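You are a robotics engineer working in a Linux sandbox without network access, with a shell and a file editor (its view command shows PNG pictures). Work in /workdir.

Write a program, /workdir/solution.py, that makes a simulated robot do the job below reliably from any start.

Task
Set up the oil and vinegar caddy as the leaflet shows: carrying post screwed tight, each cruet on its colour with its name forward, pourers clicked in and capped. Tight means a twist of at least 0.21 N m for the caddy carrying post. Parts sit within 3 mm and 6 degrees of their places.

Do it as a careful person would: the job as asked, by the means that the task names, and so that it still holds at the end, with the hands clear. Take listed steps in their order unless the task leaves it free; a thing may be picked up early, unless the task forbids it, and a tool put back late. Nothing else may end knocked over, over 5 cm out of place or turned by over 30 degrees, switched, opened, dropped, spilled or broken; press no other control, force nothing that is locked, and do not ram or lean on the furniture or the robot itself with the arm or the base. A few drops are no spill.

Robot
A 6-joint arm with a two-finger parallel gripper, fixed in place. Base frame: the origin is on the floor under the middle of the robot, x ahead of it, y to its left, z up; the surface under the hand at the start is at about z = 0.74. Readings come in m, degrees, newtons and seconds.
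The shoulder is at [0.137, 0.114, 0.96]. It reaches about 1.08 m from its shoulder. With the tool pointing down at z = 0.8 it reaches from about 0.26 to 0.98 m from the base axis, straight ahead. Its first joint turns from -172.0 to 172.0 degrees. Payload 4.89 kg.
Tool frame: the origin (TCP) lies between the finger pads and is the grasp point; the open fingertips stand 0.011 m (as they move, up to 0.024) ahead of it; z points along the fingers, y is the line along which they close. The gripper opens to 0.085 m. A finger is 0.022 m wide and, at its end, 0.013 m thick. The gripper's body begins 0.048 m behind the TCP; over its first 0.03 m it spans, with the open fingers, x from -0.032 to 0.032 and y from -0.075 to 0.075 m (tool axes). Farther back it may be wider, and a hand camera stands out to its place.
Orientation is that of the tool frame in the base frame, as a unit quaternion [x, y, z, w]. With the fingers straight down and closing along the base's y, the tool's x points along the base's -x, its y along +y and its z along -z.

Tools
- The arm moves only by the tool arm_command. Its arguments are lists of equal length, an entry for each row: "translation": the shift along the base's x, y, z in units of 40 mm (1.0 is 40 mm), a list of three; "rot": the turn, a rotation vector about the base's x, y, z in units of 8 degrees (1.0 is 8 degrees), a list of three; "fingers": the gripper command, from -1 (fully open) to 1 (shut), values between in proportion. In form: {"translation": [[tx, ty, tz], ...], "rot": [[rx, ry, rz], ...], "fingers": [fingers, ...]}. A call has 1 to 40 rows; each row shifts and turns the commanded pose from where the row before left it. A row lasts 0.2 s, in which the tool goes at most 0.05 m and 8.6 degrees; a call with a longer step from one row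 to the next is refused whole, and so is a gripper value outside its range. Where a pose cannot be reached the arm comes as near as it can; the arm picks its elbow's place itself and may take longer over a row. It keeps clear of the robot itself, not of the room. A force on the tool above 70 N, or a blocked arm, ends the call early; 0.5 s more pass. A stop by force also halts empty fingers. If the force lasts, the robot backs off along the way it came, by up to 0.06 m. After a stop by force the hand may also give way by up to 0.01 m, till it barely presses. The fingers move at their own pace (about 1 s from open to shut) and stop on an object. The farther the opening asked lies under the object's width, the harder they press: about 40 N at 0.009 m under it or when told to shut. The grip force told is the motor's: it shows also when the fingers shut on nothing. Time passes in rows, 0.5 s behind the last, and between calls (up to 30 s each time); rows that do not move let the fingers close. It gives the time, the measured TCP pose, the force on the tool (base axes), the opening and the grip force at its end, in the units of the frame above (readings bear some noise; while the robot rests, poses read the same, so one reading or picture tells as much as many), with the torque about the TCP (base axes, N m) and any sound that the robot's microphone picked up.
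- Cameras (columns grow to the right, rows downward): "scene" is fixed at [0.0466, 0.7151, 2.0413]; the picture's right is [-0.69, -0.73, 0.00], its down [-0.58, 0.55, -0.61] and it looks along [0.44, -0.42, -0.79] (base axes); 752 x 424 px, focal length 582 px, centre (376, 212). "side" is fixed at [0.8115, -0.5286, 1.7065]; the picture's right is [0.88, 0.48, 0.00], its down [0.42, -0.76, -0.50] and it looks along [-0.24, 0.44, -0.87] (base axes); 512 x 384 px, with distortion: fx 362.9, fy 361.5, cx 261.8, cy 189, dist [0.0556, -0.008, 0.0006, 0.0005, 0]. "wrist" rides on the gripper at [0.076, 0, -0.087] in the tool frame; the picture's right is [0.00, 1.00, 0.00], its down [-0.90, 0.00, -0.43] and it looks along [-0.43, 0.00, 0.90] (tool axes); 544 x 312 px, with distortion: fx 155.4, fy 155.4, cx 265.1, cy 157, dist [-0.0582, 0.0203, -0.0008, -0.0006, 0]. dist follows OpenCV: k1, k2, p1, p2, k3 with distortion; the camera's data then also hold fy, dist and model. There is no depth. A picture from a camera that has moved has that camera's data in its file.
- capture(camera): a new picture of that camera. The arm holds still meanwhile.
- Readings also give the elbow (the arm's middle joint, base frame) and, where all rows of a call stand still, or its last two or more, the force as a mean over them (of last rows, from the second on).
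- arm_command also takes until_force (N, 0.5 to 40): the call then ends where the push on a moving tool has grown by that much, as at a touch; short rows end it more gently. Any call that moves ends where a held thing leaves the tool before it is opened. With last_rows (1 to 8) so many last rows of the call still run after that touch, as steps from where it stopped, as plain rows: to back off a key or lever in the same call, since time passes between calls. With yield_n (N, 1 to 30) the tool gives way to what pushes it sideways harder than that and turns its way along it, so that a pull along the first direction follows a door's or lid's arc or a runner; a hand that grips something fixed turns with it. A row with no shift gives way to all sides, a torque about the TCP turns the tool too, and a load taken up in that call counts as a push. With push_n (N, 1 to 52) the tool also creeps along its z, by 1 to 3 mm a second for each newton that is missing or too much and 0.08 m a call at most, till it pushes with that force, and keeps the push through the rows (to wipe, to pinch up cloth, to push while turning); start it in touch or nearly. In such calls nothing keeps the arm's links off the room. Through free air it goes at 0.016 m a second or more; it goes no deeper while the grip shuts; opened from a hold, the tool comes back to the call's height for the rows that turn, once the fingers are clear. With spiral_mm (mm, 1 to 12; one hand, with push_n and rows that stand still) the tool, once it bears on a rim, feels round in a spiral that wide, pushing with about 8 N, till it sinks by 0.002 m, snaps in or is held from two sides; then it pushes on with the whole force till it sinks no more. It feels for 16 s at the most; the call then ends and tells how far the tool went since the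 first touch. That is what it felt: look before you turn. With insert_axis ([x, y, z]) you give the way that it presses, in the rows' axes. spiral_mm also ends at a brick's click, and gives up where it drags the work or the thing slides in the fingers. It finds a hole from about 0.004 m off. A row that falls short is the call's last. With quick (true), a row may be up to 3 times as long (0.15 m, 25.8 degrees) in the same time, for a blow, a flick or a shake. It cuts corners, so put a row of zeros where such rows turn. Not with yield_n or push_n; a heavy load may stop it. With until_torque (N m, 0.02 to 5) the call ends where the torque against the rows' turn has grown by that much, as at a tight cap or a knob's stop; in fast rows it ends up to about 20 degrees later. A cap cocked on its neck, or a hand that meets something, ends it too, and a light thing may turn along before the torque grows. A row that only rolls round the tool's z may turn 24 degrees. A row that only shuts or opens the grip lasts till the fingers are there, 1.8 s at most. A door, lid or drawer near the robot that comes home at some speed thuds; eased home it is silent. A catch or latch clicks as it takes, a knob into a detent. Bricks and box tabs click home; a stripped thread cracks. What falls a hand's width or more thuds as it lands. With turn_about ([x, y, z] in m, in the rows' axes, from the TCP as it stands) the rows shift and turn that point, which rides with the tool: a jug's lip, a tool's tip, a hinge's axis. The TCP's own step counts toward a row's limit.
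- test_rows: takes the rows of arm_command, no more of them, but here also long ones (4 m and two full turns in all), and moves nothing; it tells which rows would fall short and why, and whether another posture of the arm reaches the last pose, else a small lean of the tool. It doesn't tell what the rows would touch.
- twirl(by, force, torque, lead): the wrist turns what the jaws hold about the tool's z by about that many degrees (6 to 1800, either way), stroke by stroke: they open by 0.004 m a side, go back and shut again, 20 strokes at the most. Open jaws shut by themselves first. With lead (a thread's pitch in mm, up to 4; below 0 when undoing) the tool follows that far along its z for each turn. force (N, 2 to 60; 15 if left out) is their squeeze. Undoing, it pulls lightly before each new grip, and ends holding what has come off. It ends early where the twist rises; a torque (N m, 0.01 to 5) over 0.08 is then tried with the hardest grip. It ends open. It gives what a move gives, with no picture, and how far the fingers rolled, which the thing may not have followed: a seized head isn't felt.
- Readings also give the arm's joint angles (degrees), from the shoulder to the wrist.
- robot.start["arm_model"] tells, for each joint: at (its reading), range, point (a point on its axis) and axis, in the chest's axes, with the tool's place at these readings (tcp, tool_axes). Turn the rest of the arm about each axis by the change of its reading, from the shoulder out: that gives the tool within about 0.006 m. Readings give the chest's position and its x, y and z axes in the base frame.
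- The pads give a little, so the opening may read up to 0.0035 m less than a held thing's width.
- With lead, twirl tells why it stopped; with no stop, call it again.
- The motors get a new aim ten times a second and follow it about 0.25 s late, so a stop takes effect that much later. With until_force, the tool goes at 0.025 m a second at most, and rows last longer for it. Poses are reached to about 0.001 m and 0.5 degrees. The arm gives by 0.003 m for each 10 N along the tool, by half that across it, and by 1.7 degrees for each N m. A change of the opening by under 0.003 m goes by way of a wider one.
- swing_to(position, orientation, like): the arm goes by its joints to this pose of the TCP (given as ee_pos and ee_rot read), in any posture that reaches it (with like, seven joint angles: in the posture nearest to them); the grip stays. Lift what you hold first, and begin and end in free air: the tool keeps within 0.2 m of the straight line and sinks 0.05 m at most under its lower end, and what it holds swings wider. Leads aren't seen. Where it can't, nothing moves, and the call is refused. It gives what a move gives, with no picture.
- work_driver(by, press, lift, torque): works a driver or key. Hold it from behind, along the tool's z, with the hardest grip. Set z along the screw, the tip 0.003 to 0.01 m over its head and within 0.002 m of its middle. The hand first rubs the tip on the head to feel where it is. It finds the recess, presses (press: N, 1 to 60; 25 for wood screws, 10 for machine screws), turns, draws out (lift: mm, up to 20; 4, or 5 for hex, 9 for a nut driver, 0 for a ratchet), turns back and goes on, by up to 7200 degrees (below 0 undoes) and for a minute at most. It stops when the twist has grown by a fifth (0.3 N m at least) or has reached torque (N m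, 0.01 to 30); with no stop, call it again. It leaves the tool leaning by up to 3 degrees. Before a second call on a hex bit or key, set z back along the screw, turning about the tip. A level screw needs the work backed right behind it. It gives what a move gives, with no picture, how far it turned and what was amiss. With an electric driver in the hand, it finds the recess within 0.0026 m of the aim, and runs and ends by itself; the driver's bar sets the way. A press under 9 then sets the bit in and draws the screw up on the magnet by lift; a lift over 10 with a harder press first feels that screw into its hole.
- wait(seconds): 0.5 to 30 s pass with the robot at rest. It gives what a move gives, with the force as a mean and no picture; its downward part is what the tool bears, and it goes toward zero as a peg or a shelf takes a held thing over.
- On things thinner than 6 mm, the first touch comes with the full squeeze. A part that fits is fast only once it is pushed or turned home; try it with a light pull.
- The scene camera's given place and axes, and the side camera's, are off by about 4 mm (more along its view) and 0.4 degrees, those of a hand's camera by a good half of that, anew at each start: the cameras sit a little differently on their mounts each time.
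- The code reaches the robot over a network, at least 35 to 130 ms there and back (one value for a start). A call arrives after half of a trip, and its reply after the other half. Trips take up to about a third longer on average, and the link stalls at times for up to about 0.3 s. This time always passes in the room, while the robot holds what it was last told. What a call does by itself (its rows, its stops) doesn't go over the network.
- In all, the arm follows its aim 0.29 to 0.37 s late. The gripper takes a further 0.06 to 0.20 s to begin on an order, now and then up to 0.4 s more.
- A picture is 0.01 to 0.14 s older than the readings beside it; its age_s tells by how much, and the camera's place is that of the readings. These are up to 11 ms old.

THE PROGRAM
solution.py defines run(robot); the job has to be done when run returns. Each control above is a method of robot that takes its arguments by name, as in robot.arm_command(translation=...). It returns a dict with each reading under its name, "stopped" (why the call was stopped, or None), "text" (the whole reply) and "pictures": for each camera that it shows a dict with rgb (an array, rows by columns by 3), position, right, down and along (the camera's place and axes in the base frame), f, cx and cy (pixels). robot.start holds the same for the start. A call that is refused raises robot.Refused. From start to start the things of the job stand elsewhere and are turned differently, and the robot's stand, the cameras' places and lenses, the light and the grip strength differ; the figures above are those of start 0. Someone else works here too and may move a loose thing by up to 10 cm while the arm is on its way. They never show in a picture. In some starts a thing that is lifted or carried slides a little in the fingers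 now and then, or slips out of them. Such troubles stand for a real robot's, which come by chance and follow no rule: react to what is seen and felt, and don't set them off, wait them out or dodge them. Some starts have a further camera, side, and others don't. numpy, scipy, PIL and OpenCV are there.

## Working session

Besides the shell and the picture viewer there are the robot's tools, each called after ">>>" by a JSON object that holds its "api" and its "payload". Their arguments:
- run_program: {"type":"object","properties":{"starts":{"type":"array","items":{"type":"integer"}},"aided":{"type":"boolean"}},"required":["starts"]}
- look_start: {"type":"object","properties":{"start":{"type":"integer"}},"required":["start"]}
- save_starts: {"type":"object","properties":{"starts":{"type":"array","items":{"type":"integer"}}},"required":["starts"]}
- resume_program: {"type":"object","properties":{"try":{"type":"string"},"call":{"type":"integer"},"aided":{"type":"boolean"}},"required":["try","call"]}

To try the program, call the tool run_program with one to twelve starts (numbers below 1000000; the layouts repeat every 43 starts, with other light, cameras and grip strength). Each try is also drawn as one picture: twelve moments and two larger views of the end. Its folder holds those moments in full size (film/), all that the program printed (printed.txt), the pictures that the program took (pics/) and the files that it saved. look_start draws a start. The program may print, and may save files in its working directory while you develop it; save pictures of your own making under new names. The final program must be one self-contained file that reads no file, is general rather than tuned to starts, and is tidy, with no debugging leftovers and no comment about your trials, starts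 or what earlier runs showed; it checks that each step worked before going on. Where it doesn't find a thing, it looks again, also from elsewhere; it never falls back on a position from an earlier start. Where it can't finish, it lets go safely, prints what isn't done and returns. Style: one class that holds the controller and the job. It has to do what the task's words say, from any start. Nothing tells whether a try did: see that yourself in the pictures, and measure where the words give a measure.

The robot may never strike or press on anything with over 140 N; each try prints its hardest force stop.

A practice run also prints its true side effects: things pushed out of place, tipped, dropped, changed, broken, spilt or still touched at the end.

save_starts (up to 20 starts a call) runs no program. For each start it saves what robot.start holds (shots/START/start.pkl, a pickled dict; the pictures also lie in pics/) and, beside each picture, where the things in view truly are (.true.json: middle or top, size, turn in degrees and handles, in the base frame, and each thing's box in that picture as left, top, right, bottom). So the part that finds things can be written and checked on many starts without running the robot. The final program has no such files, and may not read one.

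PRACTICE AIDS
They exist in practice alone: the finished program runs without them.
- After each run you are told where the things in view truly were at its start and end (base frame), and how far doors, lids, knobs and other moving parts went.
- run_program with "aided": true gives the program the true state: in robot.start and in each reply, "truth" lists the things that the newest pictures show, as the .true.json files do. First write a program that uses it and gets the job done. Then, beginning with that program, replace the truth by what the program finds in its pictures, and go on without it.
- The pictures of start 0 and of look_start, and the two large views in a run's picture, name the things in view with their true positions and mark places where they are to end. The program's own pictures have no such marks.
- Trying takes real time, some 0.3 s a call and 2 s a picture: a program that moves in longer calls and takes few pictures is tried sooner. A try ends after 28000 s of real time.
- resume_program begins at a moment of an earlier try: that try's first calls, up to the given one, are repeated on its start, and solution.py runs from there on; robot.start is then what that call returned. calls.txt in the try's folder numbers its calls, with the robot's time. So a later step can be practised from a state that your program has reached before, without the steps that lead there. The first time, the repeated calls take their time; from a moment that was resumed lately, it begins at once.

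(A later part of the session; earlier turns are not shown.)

```bash
cd /workdir && cat src/d_see.py
```

```text
    # ---- Finding things ----

    def caddy(self):
        return [self.base] + self.mounted if self.base else []

    def room(self, *left_out):
        """Everything known to stand about, but for the things named and the one in the hand."""
        return without(self.caddy() + self.loose + self.fixtures + self.cradles, self.held, *left_out)

    def wanted(self):
        """The round parts that aren't on the caddy yet, as (kind, colour)."""
        return [(kind, colour if kind == "cruet" else None) for kind, colour, at in STEPS
                if kind in ROUND and not self.fitted(kind, at)]

    def missing(self):
        """The kinds of the parts that are neither on the caddy nor known to stand about."""
        return list(Counter(kind for kind, _ in self.wanted()) - Counter(item.kind for item in self.loose))

    def ground_under(self, point, kind):
        """The height at which a part stands at a point: on the table, the base or the holder, or in its holes."""
        for item in self.room():
            if item.kind in ("base", "holder") and covers(item, point, 0.002):
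                hole = np.linalg.norm(local(item, point)[:2] / MM - HOLDER_HOLES, axis=1).min()
                sunk = (item.kind, kind) == ("holder", "pourer") and hole < 14
                return self.floor + (FLAT[item.kind][2] - sunk * FITS["pourer"][0]) * MM
        return self.floor

    def find_base(self, views, centre, radius, step):
        """The base where the four coloured discs show, or None."""
        grid = plan_grid(np.r_[centre[:2], self.floor + FLAT["base"][2] * MM], radius, step)
        tones = [paint_tones(red - 0.05, yellow - 0.03) for red, yellow, _ in (log_colour(v.rgb) for v in views)]
        layers = [(np.max([mosaic([view], grid, [np.uint8(tone[colour] * 255)])[0]
                           for view, tone in zip(views, tones)], axis=0),
                   lambda x, y, at=at: contrast(np.hypot(x - at, y) < 24, np.hypot(x - at, y) < 32))
                  for colour, at in DISCS.items()]
        score, place, yaw = best_match(grid, layers, range(0, 360, 5))
        return thing("base", [*place[:2], self.floor], turn(UP, yaw)) if score > 1.7 else None

    def learn_wood(self, views):
        """The table top's colour, from a strip round the base."""
        strip = np.concatenate([between(ring, *subdivide(ring, 5 * MM))
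                                for ring in (rectangle(-200, 200, -60, 60, 0), rectangle(-230, 230, -75, 75, 0))])
        pixels = [(view, project(view, world(self.base, strip))) for view in views]
        red, yellow, light = log_colour(np.concatenate([sample(view.rgb, at)[sample(view.free, at) > 0.5]
                                                        for view, at in pixels]))
        hue = red - 0.42 * yellow
        wood = (light > np.percentile(light, 35)) & (yellow > 0.1)
        wood &= abs(hue - np.median(hue[wood])) < 0.03
        wood &= yellow >= np.percentile(yellow[wood], 65)
        self.wood = np.array([np.median(channel[wood]) for channel in (red, yellow, light)])

    def find_table(self, views):
        """The table top round the base, with its y axis pointing away from the robot, and the wall behind it."""
        grid = plan_grid(self.base.pos, 0.85, 0.01)
        wood, _ = mosaic(views, grid, [view.tones["table"] for view in views])
        length, depth = TABLE
        ahead = heading(self.base.rot[:, 1] * np.sign(self.base.rot[:, 1] @ self.base.pos))

        def weights(x, y):
            return contrast((abs(x) < length / 2) & (abs(y) < depth / 2), (abs(x) < length / 2 + 40) & (abs(y) < depth / 2 + 40))

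        _, place, yaw = best_match(grid, [(wood, weights)], ahead - 90 + np.arange(-40, 41, 2), 0.72)
        self.table = thing("table", place, turn(UP, yaw))
        align([self.table], views, [], [0.01, 0.01, 0, 0, 0, 0.03])
        return thing("wall", world(self.table, [0, depth / 2 * MM, 0]), self.table.rot)

    def find_flat(self, kind, views, others):
        """The leaflet, the holder or the loose rail, or None."""
        if kind == "leaflet":
            height, tone, yaws = 0, "table", heading(self.table.rot[:, 0]) + np.arange(-24, 25, 3)
        else:
            height, tone = (CRADLE_HEIGHT * MM, "brown") if kind == "rail" else (0, "white")
            yaws = heading(self.table.rot[:, 0]) + np.arange(-90, 90, 4)

        def weights(x, y):
            if kind == "leaflet":
                return -contrast((abs(x) < LEAFLET[0]) & (y > 0) & (y < 60), (abs(x) < LEAFLET[0] + 20) & (abs(y - 15) < 45))
            length, width, _ = FLAT[kind]
            inside = (abs(x) < length / 2) & (abs(y) < width / 2)
            for at in DISCS.values() if kind == "rail" else ():
                inside &= np.hypot(x - at, y) > HOLE_RADIUS
            return contrast(inside, (abs(x) < length / 2 + 15) & (abs(y) < width / 2 + 15))

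        top = self.floor + height + (FLAT[kind][2] * MM if kind in FLAT else 0)
        grid = plan_grid(np.r_[self.table.pos[:2], top], TABLE[0] * MM / 2 + 0.03, 5 * MM)
        masks = [view.free & ~cover(view, others, 1) for view in views]
        image, seen = mosaic(views, grid, [view.tones[tone] for view in views], masks)
        inside = covers(self.table, grid, 0.005)
        image = (image - 0.5) * np.minimum(seen, 1) * inside if kind == "leaflet" else image * inside
        score, place, yaw = best_match(grid, [(image, weights)], yaws)
        poses = {"leaflet": [(0, 0)], "holder": [(0, 0), (0, 180)], "rail": [(CRADLE_HEIGHT, 0), (0, 0)]}[kind]
        items = [thing(kind, [*place[:2], self.floor + lift * MM], turn(UP, yaw + half)) for lift, half in poses]
        for item in items:
            item.support, _ = align([item], views, others, [0.01, 0.01, 0, 0, 0, 0.05])
            item.likeness = score
        return max(items, key=lambda item: item.support) if score > 0.3 else None

    def find_flats(self, views):
        """Notes afresh where the table, the wall, the loose rail, the leaflet and the holder are."""
        self.fixtures, self.loose = [self.find_table(views)], []
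        for kind in ("leaflet", "holder") if self.fitted("rail", 0) else ("rail", "leaflet", "holder"):
            item = self.find_flat(kind, views, self.room(self.fixtures[0], *self.cradles))
            (self.loose if kind == "rail" else self.fixtures).extend(filter(None, [item]))

    def ground_mask(self, view, others):
        """The pixels that show the table top or what lies on it, less the other things there."""
        rows, columns = view.free.shape
        across, down = np.meshgrid(np.arange(0.5, columns, 2), np.arange(0.5, rows, 2))
        rays = np.dstack([across, down, np.ones_like(down)]) @ np.linalg.inv(view.lens).T @ view.axes
        ground = view.eye + rays * ((self.floor - view.eye[2]) / np.minimum(rays[..., 2:], -1e-6))
        mask = cv2.resize(np.uint8(covers(self.table, ground, 0.004)), (columns, rows), interpolation=cv2.INTER_NEAREST)
        return mask & view.free & ~cover(view, others, 1)

    def masks_for(self, kind, views, others):
        """For each view, the pixels that may show a loose part of this kind among these other things."""
        for view, item in product(views, [item for item in others if item.kind in FLAT]):
            discount(view, item)
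        screens = [item for item in others if item.kind in ROUND or item.kind == "leaflet"]
        if kind == "cruet":
            return [view.free & ~cover(view, screens + [self.base]) for view in views]
        screens.append(thing("studs", self.base.pos, self.base.rot))
        if kind == "post":
            return [view.free & ~cover(view, screens, 1) for view in views]
        return [self.ground_mask(view, screens) for view in views]

    def seeds(self, views, masks, grid, tones, heights, blur):
        """Places where the views agree that something of these tones is there, the surest first."""
        images = [np.max([view.tones[tone] for tone in tones], axis=0) for view in views]
        layers = []
        for height in heights:
            share, seen = mosaic(views, grid + height * MM * UP, images, masks)
            layers.append(cv2.GaussianBlur(np.float32(share * seen / (seen + 0.3)), (0, 0), blur))
        best = np.max(layers, axis=0) * covers(self.table, grid)
        peaks = (best > 0.3) & (best == cv2.dilate(best, np.ones((2 * round(1.5 * blur) + 3,) * 2)))
        points = (grid + np.take(heights, np.argmax(layers, axis=0))[..., None] * MM * UP)[peaks]
        return points[np.argsort(-best[peaks])]

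    def refine(self, part, views, others):
        """Fits a round part's outline to the views; a standing part keeps its height."""
        slack = [0.004, 0.004, 0, 0, 0, 0] if is_standing(part) else [0.004, 0.004, 0.002, 0.08, 0.08, 0.15]
        part.support, _ = align([part], views, others, slack, 5)

    def fit_rail(self, rail, views, others):
        """Fits the loose rail to the views: as it was noted if that does, else as it may have come to lean."""
        fits = [copy_of(rail)]
        align(fits, views, others, [0.005, 0.005, 0, 0, 0, 0.03], 8)
        fits[0].support, _ = align(fits, views, others, [0.002, 0.002, 0.0002, 0, 0, 0.01], 4)
        for height, roll, pitch in product((12, 24, 36), (0, -20, 20), (0, -6, 6)) if fits[0].support < 0.6 else ():
            fit = thing("rail", [*rail.pos[:2], self.floor + height * MM],
                        turn(UP, heading(rail.rot[:, 0])) @ turn([roll, pitch, 0], 1))
            for reach in (8, 4):
                fit.support = align([fit], views, others, [0.005, 0.005, 0.005, 0.1, 0.1, 0.05], reach)[0] - 0.1
            fits.append(fit)
        vars(rail).update(vars(max(fits, key=lambda fit: fit.support)))

    def explain(self, views, masks, others, seed, kinds, colour=None):
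        """The part that best explains what the nearest views show at a seed point, or None."""
        showing = [(view, mask) for view, mask in zip(views, masks)
                   if sample(view.free, project(view, seed[None]))[0] > 0.5]
        showing.sort(key=lambda pair: np.linalg.norm(pair[0].eye - seed))
        if not showing:
            return None
        views, masks = zip(*showing[:6])
        parts = [part for kind in kinds
                 for ground, lying in {(self.floor, True), (self.floor, False), (self.ground_under(seed, kind), False)}
                 for part in likely_poses(views, masks, kind, colour, seed, ground, lying)]
        bar = max([0.15] + [part.likeness - 0.35 for part in parts])
        parts = [part for part in parts if part.likeness > bar]
        for part in parts:
            ground = self.ground_under(part.pos, part.kind)
            if is_standing(part) and part.pos[2] < ground + 0.008:
                part.pos[2] = ground
            self.refine(part, views, others)
            part.likeness = likeness(views, masks, part.kind, colour, part.pos[None], part.rot[None])[0]
            part.merit = part.likeness + part.support + 0.1 * is_standing(part)
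        return max((part for part in parts if part.likeness > 0.15 and part.merit > 0.75),
                   key=lambda part: part.merit, default=None)

    def find_parts(self, views, centre, radius, known, wanted):
        """Looks for the wanted round parts, a list of (kind, colour), round a place; the large ones first."""
        grid = plan_grid(np.r_[centre[:2], self.floor], radius, 3 * MM)
        found = []
        for kind, colour in sorted(item for item in wanted if item[0] in ("cruet", "post")):
            masks = self.masks_for(kind, views, known + found)
            if kind == "cruet":
                seeds = self.seeds(views, masks, grid, [colour], [22, 50], 3)[:2]
            else:
                ground = self.masks_for("pillar", views, known + found)
                seeds = self.seeds(views, ground, grid, ["dark"], [8, 16, 24, 32, 44], 1)[:10]
            parts = [self.explain(views, masks, known + found, seed, [kind], colour) for seed in seeds]
            found += sorted(filter(None, parts), key=lambda part: -part.merit)[:1]
        masks = self.masks_for("pillar", views, known + found)
        left = [kind for kind, _ in wanted if kind in SMALL]
        seeds = self.seeds(views, masks, grid, ["grey"], [10, 20, 30], 1)[:3 * len(left) + 6] if left else []
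        offers = [(seed, self.explain(views, masks, known + found, seed, sorted(set(left)))) for seed in seeds]
        while left and (offers := [offer for offer in offers if offer[1]]):
            offers.sort(key=lambda offer: -offer[1].merit)
            part = offers[0][1]
            if part.kind in left:
                left.remove(part.kind)
                found.append(part)
                masks = [mask & ~cover(view, [part]) for view, mask in zip(views, masks)]
            for index, (seed, other) in enumerate(offers):
                if left and (other.kind not in left or np.linalg.norm(middle_of(other) - middle_of(part)) < 0.035):
                    offers[index] = seed, self.explain(views, masks, known + found, seed, sorted(set(left)))
        return found

    def get_bearings(self):
        """Finds the base and the table, and measures how the hand's camera sits on its mount."""
        views = [make_view(picture) for name, picture in self.robot.start["pictures"].items() if name != "wrist"]
        self.glide(np.r_[self.pos[:2], max(self.pos[2], self.floor + 0.33)])
        for bearing in (0, -35, 35, -70, 70, None):
            self.base = self.find_base(views, [0.45, 0], 0.66, 0.006) if views else None
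            if self.base:
                break
            if bearing is None:
                raise RuntimeError("the base is nowhere to be seen")
            self.travel(turn(UP, bearing) @ [0.48, 0, self.floor + 0.36], pointing(bearing, 15))
            views = [self.snap(), make_view(self.robot.capture(camera="scene")["pictures"]["scene"])]
        ahead = self.base.rot[:, 1] * np.sign(self.base.rot[:, 1] @ self.base.pos)
        yaw, views = heading(ahead), []
        for aside, tilt in ((-0.28, 20), (0, 20), (0, 0), (0.28, 20)):
            rot = pointing(yaw, tilt)
            self.travel(self.base.pos + aside * np.cross(UP, ahead) - 0.02 * ahead + 0.32 * UP, rot)
            views.append(self.snap())
        self.base = self.find_base(views, self.base.pos, 0.3, 0.004) or self.base
        self.learn_wood(views)
        for view in views:
            add_tones(view, self.wood)
        self.find_flats(views)
        ends = world(self.base, np.array([[DISCS["green"], 0, 22], [DISCS["red"], 0, 22]]) * MM)
        for aside, back, height, turned in ((-0.03, 0.03, 0.25, 0), (0, 0.16, 0.21, 0), (0.1, 0, 0.25, 75),
                                            (0, -0.06, 0.25, 150), (-0.1, 0, 0.25, -75)):
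            eye = self.base.pos - aside * np.cross(UP, ahead) - back * ahead + height * UP
            views.append(self.look(ends, eye, yaw + turned, 20))
        align([self.base], views, [], [0.01, 0.01, 0, 0, 0, 0.05], 10)
        slack = [0.005, 0.005, 0.003, 0, 0, 0.02] + [0.003] * 3 + [0.005] * 3
        (_, coarse), (support, fine) = [align([self.base], views, [], slack, reach) for reach in (7, 4)]
        if support < 0.4:
            raise RuntimeError("the base doesn't fit its pictures")
        self.eye_error, self.floor = coarse + fine, self.base.pos[2]

    def survey(self, shift):
        """Looks over the whole table, twice if a part doesn't show, and notes afresh where everything stands."""
        self.opening, views, yaw = OPEN, [], heading(self.table.rot[:, 1])
        for aside, nearer in ((shift, 0), (shift + 0.08, 0.06)):
            for row, (middle, back) in enumerate(((-0.21, 0.02), (-0.02, 0.07), (0.17, 0.14))):
                for along in (np.linspace(-0.5, 0.5, 7) + aside)[::1 if row % 2 else -1]:
                    strip = world(self.table, [[along, middle - 0.09, 0], [along, middle + 0.09, 0]])
                    views.append(self.look(strip, world(self.table, [along, middle - back + nearer, 0.27]), yaw, 20))
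            self.fit_caddy(views, True)
            self.find_flats(views)
            self.cradles = self.cradles or [thing("cradle", rail.pos - CRADLE_HEIGHT * MM * UP, rail.rot)
                                            for rail in self.loose if rail.pos[2] > self.floor + 0.007]
            self.loose += self.find_parts(views, self.table.pos, TABLE[0] * MM / 2 + 0.02, self.room(), self.wanted())
            self.survey_views = views
            if not self.missing():
                break

    def move_caddy(self, base):
        """Notes that the base, with all that is on it, stands at another pose."""
        rot = turn(UP, heading(base.rot[:, 0]) - heading(self.base.rot[:, 0]))
        for item in self.caddy()[::-1]:
            item.pos, item.rot = base.pos + rot @ (item.pos - self.base.pos), rot @ item.rot

    def fit_caddy(self, views, search):
        """Fits the base and all that is on it to the views. Returns whether it was found."""
        others = without(self.loose, self.held) + ([self.carried()] if self.held else [])
        caddy = [copy_of(item) for item in self.caddy()]
        if align(caddy, views, others, [0.002, 0.002, 0, 0, 0, 0.01])[0] > 0.45:
            frame = [item for item in caddy if item.kind in ("base", "pillar", "post")]
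            align(frame, views, without(caddy, *frame) + others, [0.001, 0.001, 0, 0, 0, 0.005], 3)
            self.move_caddy(caddy[0])
            return True
        found = search and self.find_base(views, self.base.pos, 0.3, 0.004)
        if not found:
            return False
        self.move_caddy(found)
        align(self.caddy(), views, others, [0.006, 0.006, 0, 0, 0, 0.05], 10)
        return self.fit_caddy(views, False)
```

```bash
cd /workdir && sed -n 1,310p src/e_job.py
```

```text
    # ---- Picking and placing ----

    def look_at_rail(self, rail):
        ends = world(rail, np.outer([-0.17, 0, 0.17], [1, 0, 0]))
        ahead = self.table.rot[:, 1]
        return [self.look(ends, rail.pos + 0.22 * UP + offset, heading(ahead))
                for offset in (0.06 * rail.rot[:, 0], -0.06 * rail.rot[:, 0] - 0.12 * ahead)]

    def inspect(self, part):
        """Looks at a loose part closely, and round about if it isn't there. Notes its pose; returns the pictures."""
        others = self.room(part)
        for _ in range(3):
            middle = middle_of(part)
            if part.kind == "rail":
                views = self.look_at_rail(part)
                self.fit_rail(part, views, others)
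                if part.support > 0.4:
                    return views
                break
            views = self.look_round(part, 2 if is_standing(part) and part.kind != "pourer" else 3)
            seed = middle if part.kind in SMALL or not is_standing(part) else part.pos + 0.02 * UP
            masks = self.masks_for(part.kind, views, others)
            kinds = sorted({kind for kind, _ in self.wanted() if {kind, part.kind} <= set(SMALL)} | {part.kind})
            offers = [offer for kind in kinds if (offer := self.explain(views, masks, others, seed, [kind], part.colour))]
            if not any(offer.support > 0.6 for offer in offers):
                offers += self.find_parts(views, middle, 0.13, others, [(part.kind, part.colour)])
            if not offers:
                break
            vars(part).update(vars(max(offers, key=lambda offer: offer.merit + 0.2 * (offer.kind == part.kind))))
            if np.linalg.norm(middle_of(part) - middle) < 0.02:
                return views
        raise RuntimeError(f"the {part.kind} isn't where it was")

    def round_holds(self, part, tilts, awkward):
        """Ways to hold a round part with these tilts of the tool, as (position, frame, width, cost).

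        Awkward ones are off the pads' middle or shallow; on a lying part they are at another place, from end
        to end, or lean sideways."""
        *heights, usual_width, bite = np.array(GRIPS[part.kind]) * MM
        lying, axis = not is_standing(part), part.rot[:, 2]
        holds, asides, leans = [(heights[lying], usual_width, 0)], [0], [0]
        yaws = heading(axis) + np.array([0, 180]) if lying else np.arange(0, 360, 4) if tilts is STEEP else YAWS
        if awkward and lying:
            holds += [(height * MM, width * MM, 0) for height, width in OTHER_GRIPS.get(part.kind, [])]
            if part.kind in SMALL:
                span = np.ptp(skin_of(part.kind) @ (unit(flat(axis)) @ part.rot))
                holds.append((length_of(part.kind) / 2, span, 90))
            asides, leans = (0, -0.006, 0.006, -0.011, 0.011), (0, -10, 10)
        elif awkward:
            holds += [(heights[0] + bite, usual_width, 0)] * (part.kind != "pourer")
            asides = (0, -0.007, 0.007)
        for (height, width, swing), aside, lean, yaw, tilt in product(holds, asides, leans, yaws, tilts):
            point, rot = world(part, UP * height), turn(turn(UP, swing) @ axis, lean) @ pointing(yaw + swing, tilt)
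            depth = 0.012 if lying else bite + 0.006 * abs(np.sin(np.radians(tilt)))
            depth = min(depth, point[2] - self.floor - 0.0025 - (width / 2 + 0.017) * abs(np.sin(np.radians(lean))))
            if depth >= 0.002:
                off_place = abs(aside) + min(abs(height - holds[0][0]), 0.012)
                yield (point + aside * unit(flat(rot[:, 0])) - rot @ pad_point(width, tilt, depth), rot, width,
                       abs(tilt) / 30 + abs(lean) / 10 + off_place / 0.008 + swing / 45)

    @staticmethod
    def rail_holds(rail, awkward):
        """Ways to hold the rail across its width; awkward ones are far off its middle, or on a web between holes."""
        holds = [(at, FLAT["rail"][1], 0) for at in (0, -25, 25) + (-55, 55, -90, 90) * awkward]
        holds += [(side * WEB[0], WEB[1], 90) for side in (-1, 1) * awkward]
        for (at, width, swing), tips, yaw in product(holds, RAIL_BITES, (0, 180)):
            rot = rail.rot @ pointing(yaw + swing, 0)
            pos = world(rail, np.array([at, 0, tips]) * MM) - fingertip_reach(width * MM) * rot[:, 2]
            yield pos, rot, width * MM, abs(at) / 8 + tips / 2

    def grasps(self, part, tilts, left_out=(), awkward=False):
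        """The grasps that the arm reaches and that leave a gap round the hand, the best first."""
        holds = self.rail_holds(part, awkward) if part.kind == "rail" else self.round_holds(part, tilts, awkward)
        scene, found = obstacles(self.room(part, *left_out)), []
        for pos, rot, width, cost in holds:
            if not self.can_reach(np.array([pos, pos + 0.03 * UP]), rot).all():
                continue
            for spare in (0.016, 0.009, 0.006)[:2 + awkward]:
                gap = min(self.clearance(scene, pos, rot, opening, 0.012) for opening in (width + spare, width))
                if gap > 0.001 and lowest_point(rot, width + spare) + pos[2] > self.floor + 0.0015:
                    found.append(SimpleNamespace(
                        pos=pos, rot=rot, width=width, opening=width + spare, gap=gap,
                        cost=cost + self.effort(pos, rot) + (0.016 - spare) / 0.008 - gap / 0.003))
                    if gap > 0.006:
                        break
                elif gap < -0.008:
                    break
        return sorted(found, key=lambda grasp: grasp.cost)

    def plumb_grasps(self, part, *left_out):
        """The grasps of a standing part from straight above."""
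        return self.grasps(part, [0], left_out) if is_standing(part) else []

    def any_grasps(self, part):
        return (self.grasps(part, SLANTS) or self.grasps(part, STEEP)
                or self.grasps(part, SLANTS[:5] if is_standing(part) else SLANTS, awkward=True))

    def upright_grasps(self, part, *left_out):
        """The grasps in which the hand can hold a part upright; of a lying one, those that point toward its foot."""
        if is_standing(part):
            return self.any_grasps(part)
        return [grasp for grasp in self.grasps(part, (-52, -45, -38, 38, 45, 52), left_out)
                if grasp.rot[:, 2] @ part.rot[:, 2] < -0.3]

    def effort(self, pos, rot):
        """A small cost for rolling the wrist far from where it is, or toward the end of its range."""
        roll, now = self.posture(pos, rot)[1], self.posture(self.pos, self.rot)[1]
        return abs(roll - now) / 400 + abs(roll) / 400

    def placings(self, part, load, goal, turns, *left_out):
        """Tool poses that bring a part, held as load, to the goal, turned about the vertical by these angles."""
        scene, found = obstacles(self.room(part, *left_out)), []
        opening = load.width + RELEASE
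        for angle in turns:
            rot = turn(UP, angle) @ goal.rot @ load.rot.T
            pos = goal.pos - rot @ load.pos
            if self.can_reach(pos, rot) and self.can_reach(pos + 0.06 * UP, rot):
                gap = self.clearance(scene, pos, rot, opening, 0.012)
                if gap > 0.0015 and lowest_point(rot, opening) + pos[2] > self.floor - MM:
                    cost = self.effort(pos, rot) - gap / 0.004
                    found.append(SimpleNamespace(pos=pos, rot=rot, angle=angle, cost=cost))
        return sorted(found, key=lambda placing: placing.cost)

    def pick(self, part, grasp, views):
        """Grips a part after a last look at it from close by."""
        self.set_fingers(grasp.opening)
        rise = world(part, skin_of(part.kind))[:, 2].max() + 0.045 - grasp.pos[2]
        self.travel(grasp.pos + max(rise, 0.04) * UP, grasp.rot)
        last, before, others = self.snap(), middle_of(part), self.room(part)
        if align([copy_of(part)], [last], others, np.full(6, 1e-4), 3)[0] < 0.15:
            raise RuntimeError(f"the {part.kind} isn't where it was")
        if part.kind != "rail":
            self.refine(part, views + [last], others)
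        pos = grasp.pos + middle_of(part) - before
        self.glide(pos + 0.04 * UP, grasp.rot, 0.012)
        self.glide(pos + 0.03 * UP, grasp.rot, 0.0025)
        if self.glide(pos, grasp.rot, 0.002, until_force=6) and self.seen_pos[2] > pos[2] + 0.002:
            raise RuntimeError(f"the hand met something on its way to the {part.kind}")
        self.set_fingers(0.0)
        self.stay(2)
        width = self.reply["gripper_width"]
        if not -0.006 < width - grasp.width < 0.003:
            raise RuntimeError(f"the fingers didn't get the {part.kind}")
        load = as_load(part, SimpleNamespace(pos=self.seen_pos, rot=self.seen_rot, width=width))
        askew = load.rot[:, 0 if part.kind == "rail" else 2]
        if abs(askew[1]) < 0.5:
            load.pos[1] = 0
            load.rot = Rotation.from_rotvec(np.cross(askew, unit(askew * [1, 0, 1]))).as_matrix() @ load.rot
        self.held, self.in_hand = part, load

    def lift(self, height):
        self.glide(self.pos + 0.012 * UP, step=0.003)
        self.glide(self.pos + (height - 0.012) * UP, step=0.01)

    def let_go(self):
        """Opens the fingers and draws the hand up and off. Returns the part, now where it was put."""
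        part, put = self.held, self.carried()
        part.pos, part.rot = put.pos, put.rot
        opening, self.held, self.in_hand = self.in_hand.width + RELEASE, None, None
        self.set_fingers(opening)
        self.lift(0.045)
        self.opening = OPEN
        return part

    def put_down(self, goal, turns):
        """Sets the held part down at a goal, turned by one of these angles."""
        placings = self.placings(self.held, self.in_hand, goal, turns)
        if not placings:
            raise RuntimeError(f"there is no room to put the {goal.kind} down")
        pos, rot = placings[0].pos, placings[0].rot
        self.travel(pos + 0.035 * UP, rot)
        self.glide(pos + 0.023 * UP, rot, 0.002)
        if not self.glide(pos - 0.016 * UP, rot, 0.001, until_force=2):
            raise RuntimeError(f"the {goal.kind} didn't reach the table")
        part = self.let_go()
        part.pos[2] = goal.pos[2]
        if is_standing(goal):
            part.rot = turn(UP, heading(part.rot[:, 0]))

    def free_spots(self, part):
        """Places on the table with room round them, the best first."""
        grid = world(self.table, plan_grid(np.zeros(3), 0.56, 0.035).reshape(-1, 3))
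        radius = np.linalg.norm(grid[:, :2], axis=1)
        grid = grid[covers(self.table, grid, 0.07) & (radius > 0.45) & (radius < 0.88)]
        grid = grid[np.linalg.norm(flat(grid - middle_of(part)), axis=1) > 0.05]
        scene = obstacles(self.room(part))
        gaps = np.array([distance(scene, point + np.outer([0.005, 0.02], UP), 0.1) for point in grid])
        order = np.argsort(np.linalg.norm(grid - part.pos, axis=1) / 8 - gaps)
        return grid[order][gaps[order] > 0.035]

    def moves_aside(self, part):
        """Grasps and goals that stand a part on a free spot, or else lay it there so that it can be stood up."""
        spots = self.free_spots(part)[:16]
        for spot, grasp in product(spots, self.upright_grasps(part)[:6]):
            yield grasp, thing(part.kind, spot, np.eye(3)), YAWS
        grasps = [] if is_standing(part) else self.any_grasps(part)[:8]
        tilt = np.degrees(np.arccos(part.rot[2, 2])) if grasps and part.kind in SMALL else 89
        for spot, angle in product(spots if grasps else [], (180, 135, 225, 90, 270)):
            feet, rots = resting_poses(part.kind, np.array([[*spot[:2], 0, heading(spot) + angle, tilt]]), self.floor)
            goal = thing(part.kind, feet[0], rots[0])
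            gap = distance(obstacles(self.room(part)), world(goal, skin_of(part.kind)), 0.02)
            if gap > 0.015 and self.upright_grasps(goal, part):
                goal.rot = goal.rot @ turn(UP, heading(goal.rot[2]) - heading(part.rot[2]))
                yield from ((grasp, goal, [0]) for grasp in grasps)

    def way_aside(self, part):
        """The first of a round part's moves aside that the hand has room for, or None."""
        return next(((grasp, goal, turns) for grasp, goal, turns in (self.moves_aside(part) if part.kind in ROUND else [])
                     if self.placings(part, as_load(part, grasp), goal, turns[::2])), None)

    def stand_aside(self, part, views):
        """Moves a part to a free spot. Returns whether there was a way."""
        way = self.way_aside(part)
        if way:
            self.pick(part, way[0], views)
            self.lift(0.045)
            self.put_down(*way[1:])
        return bool(way)

    def make_room(self, part, possible):
        """Moves away one of the fewest loose parts that have to go for some move of a part to become possible."""
        loose = self.loose
        blockers = [item for item in without(loose, part) if item.kind in ROUND]
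        blockers.sort(key=lambda item: (item.kind != "pourer", -np.linalg.norm(middle_of(item) - middle_of(part))))
        for item in list(blockers):
            self.loose = without(loose, *without(blockers, item))
            if possible():
                blockers = without(blockers, item)
        self.loose = without(loose, *blockers)
        helps, self.loose = possible(), loose
        if not (helps and any(self.stand_aside(item, self.inspect(item)) for item in blockers[::-1])):
            self.roll_clear(part)

    def way_to_roll(self, part):
        """The direction in which a lying part gains the most room over it by a short roll or slide, or None."""
        scene, points = obstacles(self.room(part)), world(part, skin_of(part.kind)) + 2 * MM * UP
        grip, offers = world(part, UP * GRIPS[part.kind][1] * MM), []
        for angle in range(0, 360, 45):
            way = turn(UP, angle) @ unit(flat(part.rot[:, 2]))
            for travel in np.arange(0.01, 0.1, 0.01):
                if not covers(self.table, grip + travel * way, 0.03) or distance(scene, points + travel * way, MM) < 0:
                    break
                room = min(distance(scene, (grip + travel * way + height * UP)[None], 0.045 + 0.35 * height)
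                           - 0.35 * height for height in (0, 0.04, 0.08, 0.12))
                offers.append((room - 0.15 * travel + 0.003 * (angle % 180 == 90), way))
        return max(offers, key=lambda offer: offer[0], default=[None])[-1]

    def rolls(self, part):
        """Strokes (start, end, tool frame) of the shut fingertips over a lying part that roll it toward more room."""
        way, scene = None if is_standing(part) else self.way_to_roll(part), obstacles(self.room(part))
        if way is not None:
            low, high, radius = np.array(max(ROUND[part.kind], key=lambda section: min(section[2:4]))[:3]) * MM
            axle = world(part, UP * (low + high) / 2)
            for tilt, swing, lead in product(SLANTS, sorted(range(-180, 180, 30), key=lambda angle: abs(wrap(2 * angle))),
                                             (-0.007, -0.003, 0.001, 0.005)):
                rot = pointing(heading(way) + swing, tilt)
                ends = axle - (radius + fingertip_reach(0)) * rot[:, 2] + np.outer([lead, 0.02 - lead], way)
                if all(self.can_reach(pos, rot) and self.clearance(scene, pos, rot, 0, 0.01) > 0.002 for pos in ends):
                    yield *ends, rot

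    def roll_clear(self, part):
        """Rolls a lying part a little way off whatever keeps the hand from it."""
        start, end, rot = next(self.rolls(part), [None] * 3)
        if rot is None:
            raise RuntimeError(f"there is no room for the hand at the {part.kind}")
        self.set_fingers(0.0)
        self.travel(start + 0.05 * UP, rot)
        self.glide(start + 0.02 * UP, rot, 0.003)
        if self.glide(start - 0.004 * UP, rot, 0.001, until_force=2):
            self.glide(self.pos + end - start, rot, 0.002, push_n=3, insert_axis=[0, 0, -1])
            part.pos = part.pos + (end - start) / 2
        self.lift(0.045)
        self.opening = OPEN

    def clear_caddy(self):
        """Takes off whatever has come to lie on the base or the rail."""
        for part in [item for item in self.loose if item.kind in ROUND]:
            points = world(part, skin_of(part.kind))
            if any(item.kind in ("base", "rail") and covers(item, points, 0.002).any() for item in self.room()):
                for _ in range(TRIES):
                    if self.stand_aside(part, self.inspect(part)):
                        break
                    self.make_room(part, lambda: self.way_aside(part))

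    # ---- The job ----

    def seat_of(self, kind, colour, at, proud=False):
        """Where a part belongs, or where it is set in; pourers and caps go by where their cruet stands."""
        seat = thing(kind, world(self.base, np.array([at, 0, SEATS[kind] + proud * PROUD.get(kind, 0)]) * MM),
                     self.base.rot, colour)
        if kind in ("pourer", "cap"):
            seat.pos[:2] = self.fitted("cruet", at).pos[:2]
        return seat

    def fitted(self, kind, at):
        return next((item for item in self.mounted if item.kind == kind and item.at == at), None)

    def on_top(self, cruet):
        return list(filter(None, [self.fitted("pourer", cruet.at), self.fitted("cap", cruet.at)]))

    def grasp_for(self, part, goal):
        """The best grasp in which the hand can bring a part to its seat, or None."""
        grasps = self.plumb_grasps(part)
        if part.kind in ("rail", "pourer", "cap") and not grasps:
            grasps = self.upright_grasps(part)
        for turns in {"cruet": [[0], YAWS], "rail": [[0, 180]]}.get(part.kind, [YAWS]):
            for grasp in grasps if len(turns) < 3 else grasps[:4]:
                if self.placings(part, as_load(part, grasp), goal, turns):
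                    return grasp
```

```bash
cd /workdir && sed -n 311,606p src/e_job.py; cat dev.py
```

```text
        return None

    def fetch(self, kind, colour, at):
        """Picks up a part of this kind so that it can be set in from above."""
        goal = self.seat_of(kind, colour, at, True)
        for _ in range(12):
            parts = [item for item in self.loose if item.kind == kind and (kind != "cruet" or item.colour == colour)]
            if not parts:
                raise RuntimeError(f"no {kind} is to be seen")
            part = min(parts, key=lambda item: min((grasp.cost for grasp in self.plumb_grasps(item)), default=99))
            views = self.inspect(part)
            if part.kind != kind:
                continue
            if kind == "cruet" and is_standing(part):
                near = [view for view in self.survey_views if np.linalg.norm(view.eye - part.pos) < 0.4]
                self.find_name(part, views + near, self.room(part))
            grasp = self.grasp_for(part, goal)
            if grasp:
                self.pick(part, grasp, views)
                return self.lift(0.035)
            if self.plumb_grasps(part):
                self.make_room(part, lambda: self.grasp_for(part, goal))
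            elif not self.stand_aside(part, views):
                self.make_room(part, lambda: self.grasp_for(part, goal) or self.way_aside(part))
        raise RuntimeError(f"the {kind} can't be gripped")

    def find_name(self, cruet, views, others):
        """Looks at a cruet from the sides till it has seen which way the name faces. Returns whether it has."""
        for angles in ((-25, 0, 25), (35, 60), (-35, -60)):
            if read_name(cruet, views, others):
                return True
            views = views + [self.look_at_name(cruet, angles)]
        return read_name(cruet, views, others)

    def look_at_name(self, cruet, angles):
        front = world(cruet, np.array([[0, -24, 40], [0, -24, 80]]) * MM)
        return self.look(front, [world(cruet, turn(UP, angle) @ [0, -0.16, 0.19]) for angle in angles])

    def look_at_seat(self, kind, at):
        """Notes where the caddy stands now, from over the seat that comes next."""
        ahead = self.table.rot[:, 1]
        middle = world(self.base, np.array([[0.6 * at - 70, 0, 22], [0.6 * at + 70, 0, 22]]) * MM)
        eye = middle.mean(0) + max(170 + SEATS[kind], 250) * MM * UP - (0.11 if kind == "rail" else 0.02) * ahead
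        if not self.fit_caddy([self.look(middle, eye, heading(ahead) + 90 * (kind == "rail"))], True):
            raise RuntimeError("the caddy isn't where it was")

    def set_in(self, kind, colour, at):
        """Brings the held part to its seat, with a last look from over it, and presses it home."""
        part, goal = self.held, self.seat_of(kind, colour, at, True)
        placings = self.placings(part, self.in_hand, goal, [0, 180] if kind == "rail" else YAWS)
        if kind in ("cruet", "rail"):
            placings.sort(key=lambda placing: abs(wrap(placing.angle)))
        if not placings:
            raise RuntimeError(f"there is no room to set the {kind} in")
        pos, rot = placings[0].pos, placings[0].rot
        depth, push = FITS[kind]
        self.begun.add((kind, at))
        self.travel(pos + (depth + 27) * MM * UP, rot)
        caddy = [copy_of(item) for item in self.caddy()]
        self.hover = align(caddy, [self.snap()], without(self.loose, part) + [self.carried()], [0.002, 0.002, 0, 0, 0, 0.01])[0], (caddy[0].pos - self.base.pos) / MM
        if 0 < self.hover[0] < 0.2:
            raise RuntimeError("the caddy isn't where it was")
        self.glide(pos + (depth + 15) * MM * UP, rot, 0.002)
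        touched = self.glide(pos + (depth + 6) * MM * UP, rot, 0.001, until_force=4)
        if not (touched or self.glide(pos - 0.009 * UP, rot, 0.001, until_force=4)):
            raise RuntimeError(f"the {kind} met nothing at its seat")
        for rows, search in ((3 + depth // 3, {}), (3, {"spiral_mm": 4}), (3, {"spiral_mm": 4})):
            if self.seen_pos[2] > pos[2] + 0.0035 and not self.clicked:
                self.stay(rows, push_n=push, insert_axis=[0, 0, -1], **search)
        if kind in ("pillar", "rail", "pourer") and not self.clicked:
            self.stay(4, push_n=push, insert_axis=[0, 0, -1])
        if self.seen_pos[2] > pos[2] + 0.004 and not self.clicked:
            raise RuntimeError(f"the {kind} doesn't go in")
        if kind == "cruet":
            self.reseat(goal.pos, 0)
        part.at, part.colour, part.fast = at, colour, kind not in PROUD
        self.loose, self.mounted = without(self.loose, part), self.mounted + [part]
        try:
            if kind == "post":
                self.screw_tight(part)
            else:
                self.let_go()
        finally:
            part.pos, part.rot = self.seat_of(kind, colour, at).pos, turn(UP, heading(part.rot[:, 0]))

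    def reseat(self, seat, angle):
        """Lifts the held cruet a little in its hole, turns it, and lowers it onto the very middle of its disc."""
        self.glide(self.pos + 0.003 * UP, step=0.001)
        if angle:
            self.glide(self.pos, turn(UP, angle) @ self.rot)
        for _ in range(3):
            error = flat(seat - self.carried().pos)
            if np.linalg.norm(error) > 0.0004:
                self.glide(self.pos + error, step=0.001)
        self.glide(self.pos - 0.008 * UP, step=0.001, until_force=3)

    def check_seat(self, part):
        """Looks whether a part of the caddy sits at its seat; if not, it no longer counts to the caddy."""
        views = self.look_at_rail(part) if part.kind == "rail" else self.look_round(part, 2)
        found, seen = self.fit_caddy(views, False), copy_of(part)
        turns = [0, 0.01, 0.01] if part.kind == "rail" else [0, 0, 0]
        seen.support, _ = align([seen], views, self.room(part), [0.002, 0.002, 0.002] + turns)
        seen.likeness = 0.45 if part.kind == "rail" else likeness(views, [view.free for view in views], part.kind,
                                                                  part.colour, seen.pos[None], seen.rot[None])[0]
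        self.seen = seen
        offset = np.linalg.norm(seen.pos - part.pos)
        if not found or seen.support + seen.likeness < 0.85 or offset > (0.0055 if part.fast else 0.009):
            self.mounted = without(self.mounted, part)
            raise RuntimeError(f"the {part.kind} doesn't sit in its place")
        if part.kind == "rail":
            part.pos[:2] = seen.pos[:2]
        elif part.colour:
            self.locate(self.fitted("cruet", part.at), views)
        return views

    def locate(self, cruet, views):
        """Notes where in its hole a cruet stands, with what is on it."""
        self.refine(cruet, views, self.room(cruet))
        for item in self.on_top(cruet):
            item.pos[:2] = cruet.pos[:2]

    def screw_tight(self, post):
        """Runs the post in the fingers down its thread, till it takes the twist without turning on."""
        self.held = self.in_hand = None
        for _ in range(4):
            self.note(self.robot.twirl(by=1800, force=15, torque=TWIST, lead=1.0))
            self.pos, self.rot, opening = self.seen_pos, self.seen_rot, self.reply["gripper_width"]
            if "twist" in (self.reply["stopped"] or ""):
                self.set_fingers(0.0)
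                self.stay(2)
                post.fast = self.send([self.pos] * 30, turn(np.outer(np.arange(1, 31), UP), -0.7) @ self.rot,
                                      until_torque=TWIST)
            self.set_fingers(opening)
            if post.fast:
                break
        self.lift(0.045)
        self.opening = OPEN

    def press_home(self, pourer):
        """Presses on a pourer's collar with the fingertips, one to each side of the spout."""
        self.opening = 0.014
        pos = world(pourer, UP * (ROUND["pourer"][2][1] * MM + fingertip_reach(self.opening)))
        scene, rots = obstacles(self.room(pourer)), pointing(YAWS, 0)
        rot = min(rots[self.can_reach(pos, rots)], default=pointing(0, 0),
                  key=lambda rot: self.effort(pos, rot) - self.clearance(scene, pos, rot, self.opening, 0.012) / 0.004)
        self.travel(pos + 0.045 * UP, rot)
        self.glide(pos + 0.033 * UP, rot, 0.002)
        if self.glide(pos - 0.005 * UP, rot, 0.001, until_force=4):
            self.stay(4, push_n=20)
        self.lift(0.045)
        self.opening = OPEN

    def holds_on(self):
        """Whether a light pull at the held pourer takes up the weight of its cruet."""
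        start = self.pos
        self.glide(start + 0.007 * UP, step=0.001)
        self.note(self.robot.wait(seconds=4))
        pull = -self.reply["force"][2]
        self.glide(start - 0.004 * UP, step=0.001, until_force=6)
        return pull > 0.7

    def make_fast(self, part, views):
        """Screws or presses home a post or pourer that sits loose at its seat."""
        if part.kind == "pourer":
            if not self.clicked:
                self.press_home(part)
            part.fast = self.clicked
        grasps = [] if part.fast else self.plumb_grasps(part)
        if grasps:
            seat = part.pos.copy()
            self.pick(part, grasps[0], views)
            if part.kind == "post":
                self.screw_tight(part)
            else:
                part.fast = self.holds_on() or self.clicked
                self.let_go()
            part.pos, part.rot = seat, np.eye(3)
        if not part.fast:
            raise RuntimeError(f"the {part.kind} doesn't get fast")

    def turn_in_place(self, cruet, angle, views):
        """Centres a cruet on its disc and turns it by an angle, or by as much of it as there is room for."""
        on_top, seat = self.on_top(cruet), self.seat_of("cruet", cruet.colour, cruet.at).pos
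        grasps = self.plumb_grasps(cruet, *on_top)[:20]
        for share in (1, 0.7, 0.45, 0.25):
            goal = thing("cruet", seat, turn(UP, share * angle) @ cruet.rot)
            moves = [(grasp, placing) for grasp in grasps
                     for placing in self.placings(cruet, as_load(cruet, grasp), goal, [0], *on_top)
                     if abs(self.posture(placing.pos, placing.rot)[1] - self.posture(grasp.pos, grasp.rot)[1]) < 181]
            if moves:
                self.pick(cruet, min(moves, key=lambda move: move[0].cost + move[1].cost)[0], views)
                self.reseat(seat, share * angle)
                self.let_go()
                cruet.pos, cruet.rot = seat, turn(UP, heading(cruet.rot[:, 0]))
                return
        raise RuntimeError("there is no room to turn the cruet")

    def true_up(self, cruet, views, degrees, millimetres):
        """Reads the name of a cruet in the caddy, and sets it right till it is centred and faces the front."""
        for leniency in (1, 1.1, 1.2, 1.3, 1.4):
            fronts = [self.look_at_name(cruet, [angle]) for angle in (-25, 25)]
            found = self.fit_caddy(views + fronts, False)
            self.locate(cruet, views + fronts)
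            if not found or cruet.support < 0.3:
                raise RuntimeError("the cruet isn't where it was")
            seen, others = copy_of(cruet), self.room(cruet)
            self.refine(seen, fronts, others)
            sure = self.find_name(seen, fronts, others)
            cruet.rot, error = seen.rot, wrap(heading(self.base.rot[:, 0]) - heading(seen.rot[:, 0]))
            offset = np.linalg.norm(flat(cruet.pos - self.seat_of("cruet", cruet.colour, cruet.at).pos))
            self.name_error = round(error, 1), bool(sure), round(offset / MM, 1)
            if abs(error) > leniency * degrees or offset > leniency * millimetres * MM:
                self.turn_in_place(cruet, error, views + fronts)
                views = self.look_round(cruet, 1)
            elif sure:
                return
        raise RuntimeError("the cruet doesn't come to stand right")

    def mount(self, kind, colour, at):
        """Does one step of the leaflet, or what is left of it. Returns pictures of the part in its seat."""
        if not self.fitted(kind, at):
            self.clear_caddy()
            self.look_at_seat(kind, at)
            self.fetch(kind, colour, at)
            self.clicked = False
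            self.set_in(kind, colour, at)
        part = self.fitted(kind, at)
        views = self.check_seat(part)
        if not part.fast:
            self.make_fast(part, views)
        if kind == "cruet":
            self.true_up(part, views, 2.5, 1.7)
        return views

    def free_hand(self):
        """Puts back what the hand still holds and draws it up."""
        part = self.held
        if not part or self.reply["gripper_width"] < self.in_hand.width - 0.005:
            self.held = self.in_hand = None
            self.set_fingers(min(self.reply["gripper_width"] + RELEASE, OPEN))
            self.lift(0.05)
            self.opening = OPEN
        elif any(part is item for item in self.mounted):
            self.glide(self.pos - 0.012 * UP, step=0.001, until_force=3)
            self.let_go()
        else:
            self.lift(0.06)
            self.put_down(copy_of(part), YAWS if part.kind in ROUND and is_standing(part) else [0])

    def recover(self, attempt, kind, colour, at):
        """Frees the hand and looks over the table again; a part that was on its way may be in its seat after all."""
        self.free_hand()
        if (kind, at) in self.begun and not self.fitted(kind, at):
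            part = self.seat_of(kind, colour, at)
            part.at, part.fast = at, kind not in PROUD
            self.mounted.append(part)
            with suppress(RuntimeError):
                self.check_seat(part)
        self.survey(0.05 * (attempt % 3 - 1))

    def persist(self, action, step):
        """Tries an action for a step of the leaflet till it works, with a fresh look round after each trouble."""
        for attempt in range(TRIES):
            try:
                if not self.eye_error.any():
                    self.get_bearings()
                if attempt or not self.survey_views:
                    self.recover(attempt + 1, *step)
                return action(*step)
            except (RuntimeError, self.robot.Refused) as trouble:
                print(f"{describe(step)}: {trouble}.")
        raise RuntimeError(f"{describe(step)} didn't work in {TRIES} tries")

    def last_look(self, kind, colour, at):
        """Makes sure that a cruet is still capped and still shows its name."""
        views = self.mount(kind, colour, at)
        self.true_up(self.fitted("cruet", at), views, 3.3, 1.8)

    def work(self):
        tasks = [(self.mount, step) for step in STEPS] + [(self.last_look, step) for step in STEPS[-4:]]
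        try:
            while tasks:
                self.persist(*tasks[0])
                tasks.pop(0)
            print("The caddy is set up.")
        except RuntimeError as trouble:
            print(f"Stopped, as {trouble}. Not done or not checked: "
                  + ", ".join(dict.fromkeys(describe(step) for _, step in tasks)) + ".")
            with suppress(RuntimeError, self.robot.Refused):
                self.free_hand()
        with suppress(RuntimeError, self.robot.Refused):
            self.glide(np.r_[self.pos[:2], max(self.pos[2], self.floor + 0.36)])


def run(robot):
    Caddy(robot).work()


# ======== development hooks (not part of the final program) ========
import pickle as _pk, time as _tm, traceback as _tb
_log=open('log.txt','w'); _shots=open('shots.pk','wb'); _n=[0,0]; _truth={}
np.set_printoptions(precision=1,suppress=True,linewidth=250)
def _P(*a): print(f'[{_n[0]}|{_n[1]}]',*a,file=_log,flush=True)
class _Rb:
    def __init__(s,r): s.r=r; s.start=r.start; s.Refused=r.Refused
    def __getattr__(s,k):
        def f(**kw):
            rep=getattr(s.r,k)(**kw); _n[0]+=1
            if k=='capture':
                c=dict(rep['pictures'][kw['camera']]); j=s.job
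                c.update(truth=rep.get('truth'),ee_pos=j.seen_pos,ee_rot=j.seen_rot,w=j.reply['gripper_width'],eye_error=j.eye_error,wood=j.wood,floor=j.floor,call=_n[0],subject=_truth.get('subject'),
                         items=[(i.kind,i.colour,i.pos.copy(),i.rot.copy()) for i in j.room()],held=j.held and (j.held.kind,j.held.colour,j.in_hand.pos,j.in_hand.rot),who=[x.name for x in _tb.extract_stack() if x.name in vars(Caddy)])
                _pk.dump(c,_shots); _shots.flush(); _n[1]+=1
                if rep.get('truth') is not None:
                    _truth['now']=rep['truth']
                    if j.held: _P('   held',_err(j.carried()))
            else:
                ex=[l for l in rep['text'].split('\n') if l.split(':')[0] not in('time','ee_pos','ee_rot','force','wrist_torque','gripper_width','finger_force','joint angles','elbow','chest position','chest axes',"joints allow a turn about the tool's z of",'truth','mean force','stops so far')]
                opt={a:b for a,b in kw.items() if a not in('translation','rot','fingers')}
                if ex or (opt and k!='wait' and opt!={'until_force':6}): _P('     .',k if k!='arm_command' else '',opt,np.array(rep['ee_pos'])*1e3,'F',rep['force'],'w',rep['gripper_width'],' | '.join(l.split('; the commanded')[0] for l in ex).replace('the force on the tool changed by as much as was asked','touch').replace('the tool went since the first touch','went').replace('stopped in row 3: it sank and bears again, or is held from two sides','sank')[:300])
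            return rep
        return f
def _err(p):
    T=[t for t in _truth.get('now',[]) if t['name'].split()[-1]==p.kind and (p.kind!='cruet' or p.colour in t['name'])]
    m=middle_of(p)+(p.kind=='rail')*.0035*UP+(p.kind=='base')*.036*UP; s=f"{p.kind}{'-'+p.colour if p.colour else ''}@{m*1e3} t{np.degrees(np.arccos(min(p.rot[2,2],1))):.0f} L{getattr(p,'likeness',0):.2f} S{getattr(p,'support',0):.2f}"
    if T:
        t=min(T,key=lambda t:np.linalg.norm(t['centre']-m)); s+=f" err{(m-t['centre'])*1e3} t{t['tilt']}"
        if p.kind in('cruet','rail','base'): s+=f" dyaw {wrap(heading(p.rot[:,0])-t['yaw']):.1f}"
    return s
def _odd(p):
    T=[t for t in _truth.get('now',[]) if t['name'].split()[-1]==p.kind]
    m=middle_of(p)+(p.kind=='base')*.036*UP+(p.kind=='rail')*.0035*UP
    return not T or not is_standing(p) or min(np.linalg.norm(t['centre']-m) for t in T)>.0025
def _wrap(name,after):
    f=getattr(Caddy,name)
    def g(s,*a,**k):
        if name in('inspect','check_seat','true_up','pick'): _truth['subject']=(a[0].kind,a[0].colour,a[0].pos.copy(),a[0].rot.copy(),_n[1])
        try: r=f(s,*a,**k)
        except Exception as e:
            if name=='check_seat' and hasattr(s,'seen'): _P('   seen',_err(s.seen))
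            if not getattr(e,'_s',0): _P('!!',name,repr(e),'' if type(e) is RuntimeError else _tb.format_exc(),_tb.extract_tb(e.__traceback__)[-1].name); e._s=1
            raise
        m=after(s,a,r)
        if m is not None: _P(name,m)
        return r
    setattr(Caddy,name,g)
def _sv(s,a,r):
    _truth['now']=s.robot.r.capture(camera='scene').get('truth') or []; _n[0]+=1
    return f'{len(s.loose)} loose, fixtures {[i.kind for i in s.fixtures]} cpu {_tm.process_time():.0f}\n    '+'\n    '.join(e for p in [s.base]+s.loose for e in [_err(p)] if _odd(p))
_wrap('get_bearings',lambda s,a,r:f'eye {s.eye_error[:3]*1e3} {np.degrees(s.eye_error[3:])*10} floor {s.floor:.4f} wood {s.wood*100} {[i.kind for i in s.fixtures]}')
_wrap('survey',_sv)
_wrap('inspect',lambda s,a,r:_err(a[0]))
_wrap('pick',lambda s,a,r:f"{a[0].kind} gap {a[1].gap*1e3:.0f} tilt {np.degrees(np.arccos(min(1,-a[1].rot[2,2]))):.0f} w {s.in_hand.width*1e3:.1f} F {s.reply['finger_force']} inhand {s.in_hand.pos*1e3}")
_wrap('put_down',lambda s,a,r:f'{a[0].kind} {a[0].pos*1e3}')
_wrap('find_name',lambda s,a,r:None if r and any(a[0].colour==i.colour for i in s.mounted) else f'{r} '+_err(a[0]))
_wrap('set_in',lambda s,a,r:f'{a} hover {s.hover[0]:.2f} {s.hover[1]} click {s.clicked} fast {s.mounted[-1].fast} '+_err(s.base))
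_wrap('check_seat',lambda s,a,r:f'off {(s.seen.pos-s.seat_of(a[0].kind,a[0].colour,a[0].at).pos)*1e3} '+_err(s.seen))
_wrap('make_fast',lambda s,a,r:f'{a[0].kind} click {s.clicked}')
_wrap('holds_on',lambda s,a,r:f'{r}')
_wrap('last_look',lambda s,a,r:f"{a} t {s.reply['time']}")
_wrap('true_up',lambda s,a,r:f'{s.name_error} '+_err(a[0]))
_wrap('mount',lambda s,a,r:f"{a} t {s.reply['time']} cpu {_tm.process_time():.0f}")
_wrap('turn_in_place',lambda s,a,r:f'{s.name_error}')
_wrap('reseat',lambda s,a,r:f'{(s.carried().pos-a[0])*1e3}')
_wrap('recover',lambda s,a,r:None)
_wrap('make_room',lambda s,a,r:'')
_wrap('roll_clear',lambda s,a,r:_err(a[0]))
_wrap('stand_aside',lambda s,a,r:f'{a[0].kind} {r}')
_DROP=[]
_send=Caddy.send; _dropped=set(); _set_in=Caddy.set_in
def _set_in2(s,*a):
    _truth['step']=a; return _set_in(s,*a)
Caddy.set_in=_set_in2
def _send2(s,P,R,**o):
    names=[x.name for x in _tb.extract_stack()]
    if s.held and s.held.kind in _DROP and 'travel' in names and 'set_in' in names and _truth['step'] not in _dropped:
        _DROP.remove(s.held.kind); _dropped.add(_truth['step']); rng=np.random.default_rng(int(s.reply['time']*10)); k=int(len(P)*rng.uniform(.0,.9))
        n=min(k+4,len(P),40); k=min(k,n-1); pl=np.r_[[s.pos],P[:n]]; fr=np.r_[[s.rot],R[:n]]
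        s.note(s.robot.arm_command(translation=(np.diff(pl,axis=0)/.04).tolist(),rot=(rotvec(fr[1:]@fr[:-1].transpose(0,2,1))/8).tolist(),fingers=[1.]*k+[1-2*(s.in_hand.width+.012)/OPEN]*(n-k)))
        s.pos,s.rot=s.seen_pos,s.seen_rot
        h=s.held; _P('DROP',h.kind,k,len(P),(P[min(k+1,len(P)-1)]+R[min(k+1,len(P)-1)]@s.in_hand.pos)*1e3,'in base',local(s.base,P[min(k+1,len(P)-1)]+R[min(k+1,len(P)-1)]@s.in_hand.pos)*1e3); s.held=None; s.set_fingers(s.in_hand.width+.012); s.stay(4); s.set_fingers(0.); s.held=h
        raise RuntimeError('test drop')
    return _send(s,P,R,**o)
Caddy.send=_send2
_STOP=None
class _Done(Exception): pass
_mount=Caddy.mount
def _mount2(s,*a):
    if a[0]==_STOP: raise _Done()
    return _mount(s,*a)
Caddy.mount=_mount2
def run(robot):
    rb=_Rb(robot); job=Caddy(rb); rb.job=job
    try: job.work()
    except _Done: pass
    except Exception as e: _P('FATAL',_tb.format_exc()); print('FATAL',repr(e))
    T=robot.capture(camera='scene').get('truth')
    if T:
        b=[t for t in T if 'base' in t['name']][0]; c=np.array(b['centre'][:2]); rot=turn(UP,b['yaw'])
        on=[np.array(t['centre'][:2]) for t in T if t['name'].split()[-1] in('pillar','post') and t['centre'][2]>.78]
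        pil=sorted([p for p in on if np.linalg.norm(p-c)>.1],key=lambda p:(p-c)@rot[:2,0])
        if len(pil)==2:
            c=np.mean([c]+on,0); y=heading(pil[1]-pil[0]); rot=turn(UP,y)
            _P('END',*[f"{col} {(np.r_[t['centre'][:2]-c,0]@rot)[:2]*1e3-[DISCS[col],0]} {wrap(t['yaw']-y):.1f}" for col in DISCS for t in T if col in t['name']])
    _P('end cpu',_tm.process_time())
```

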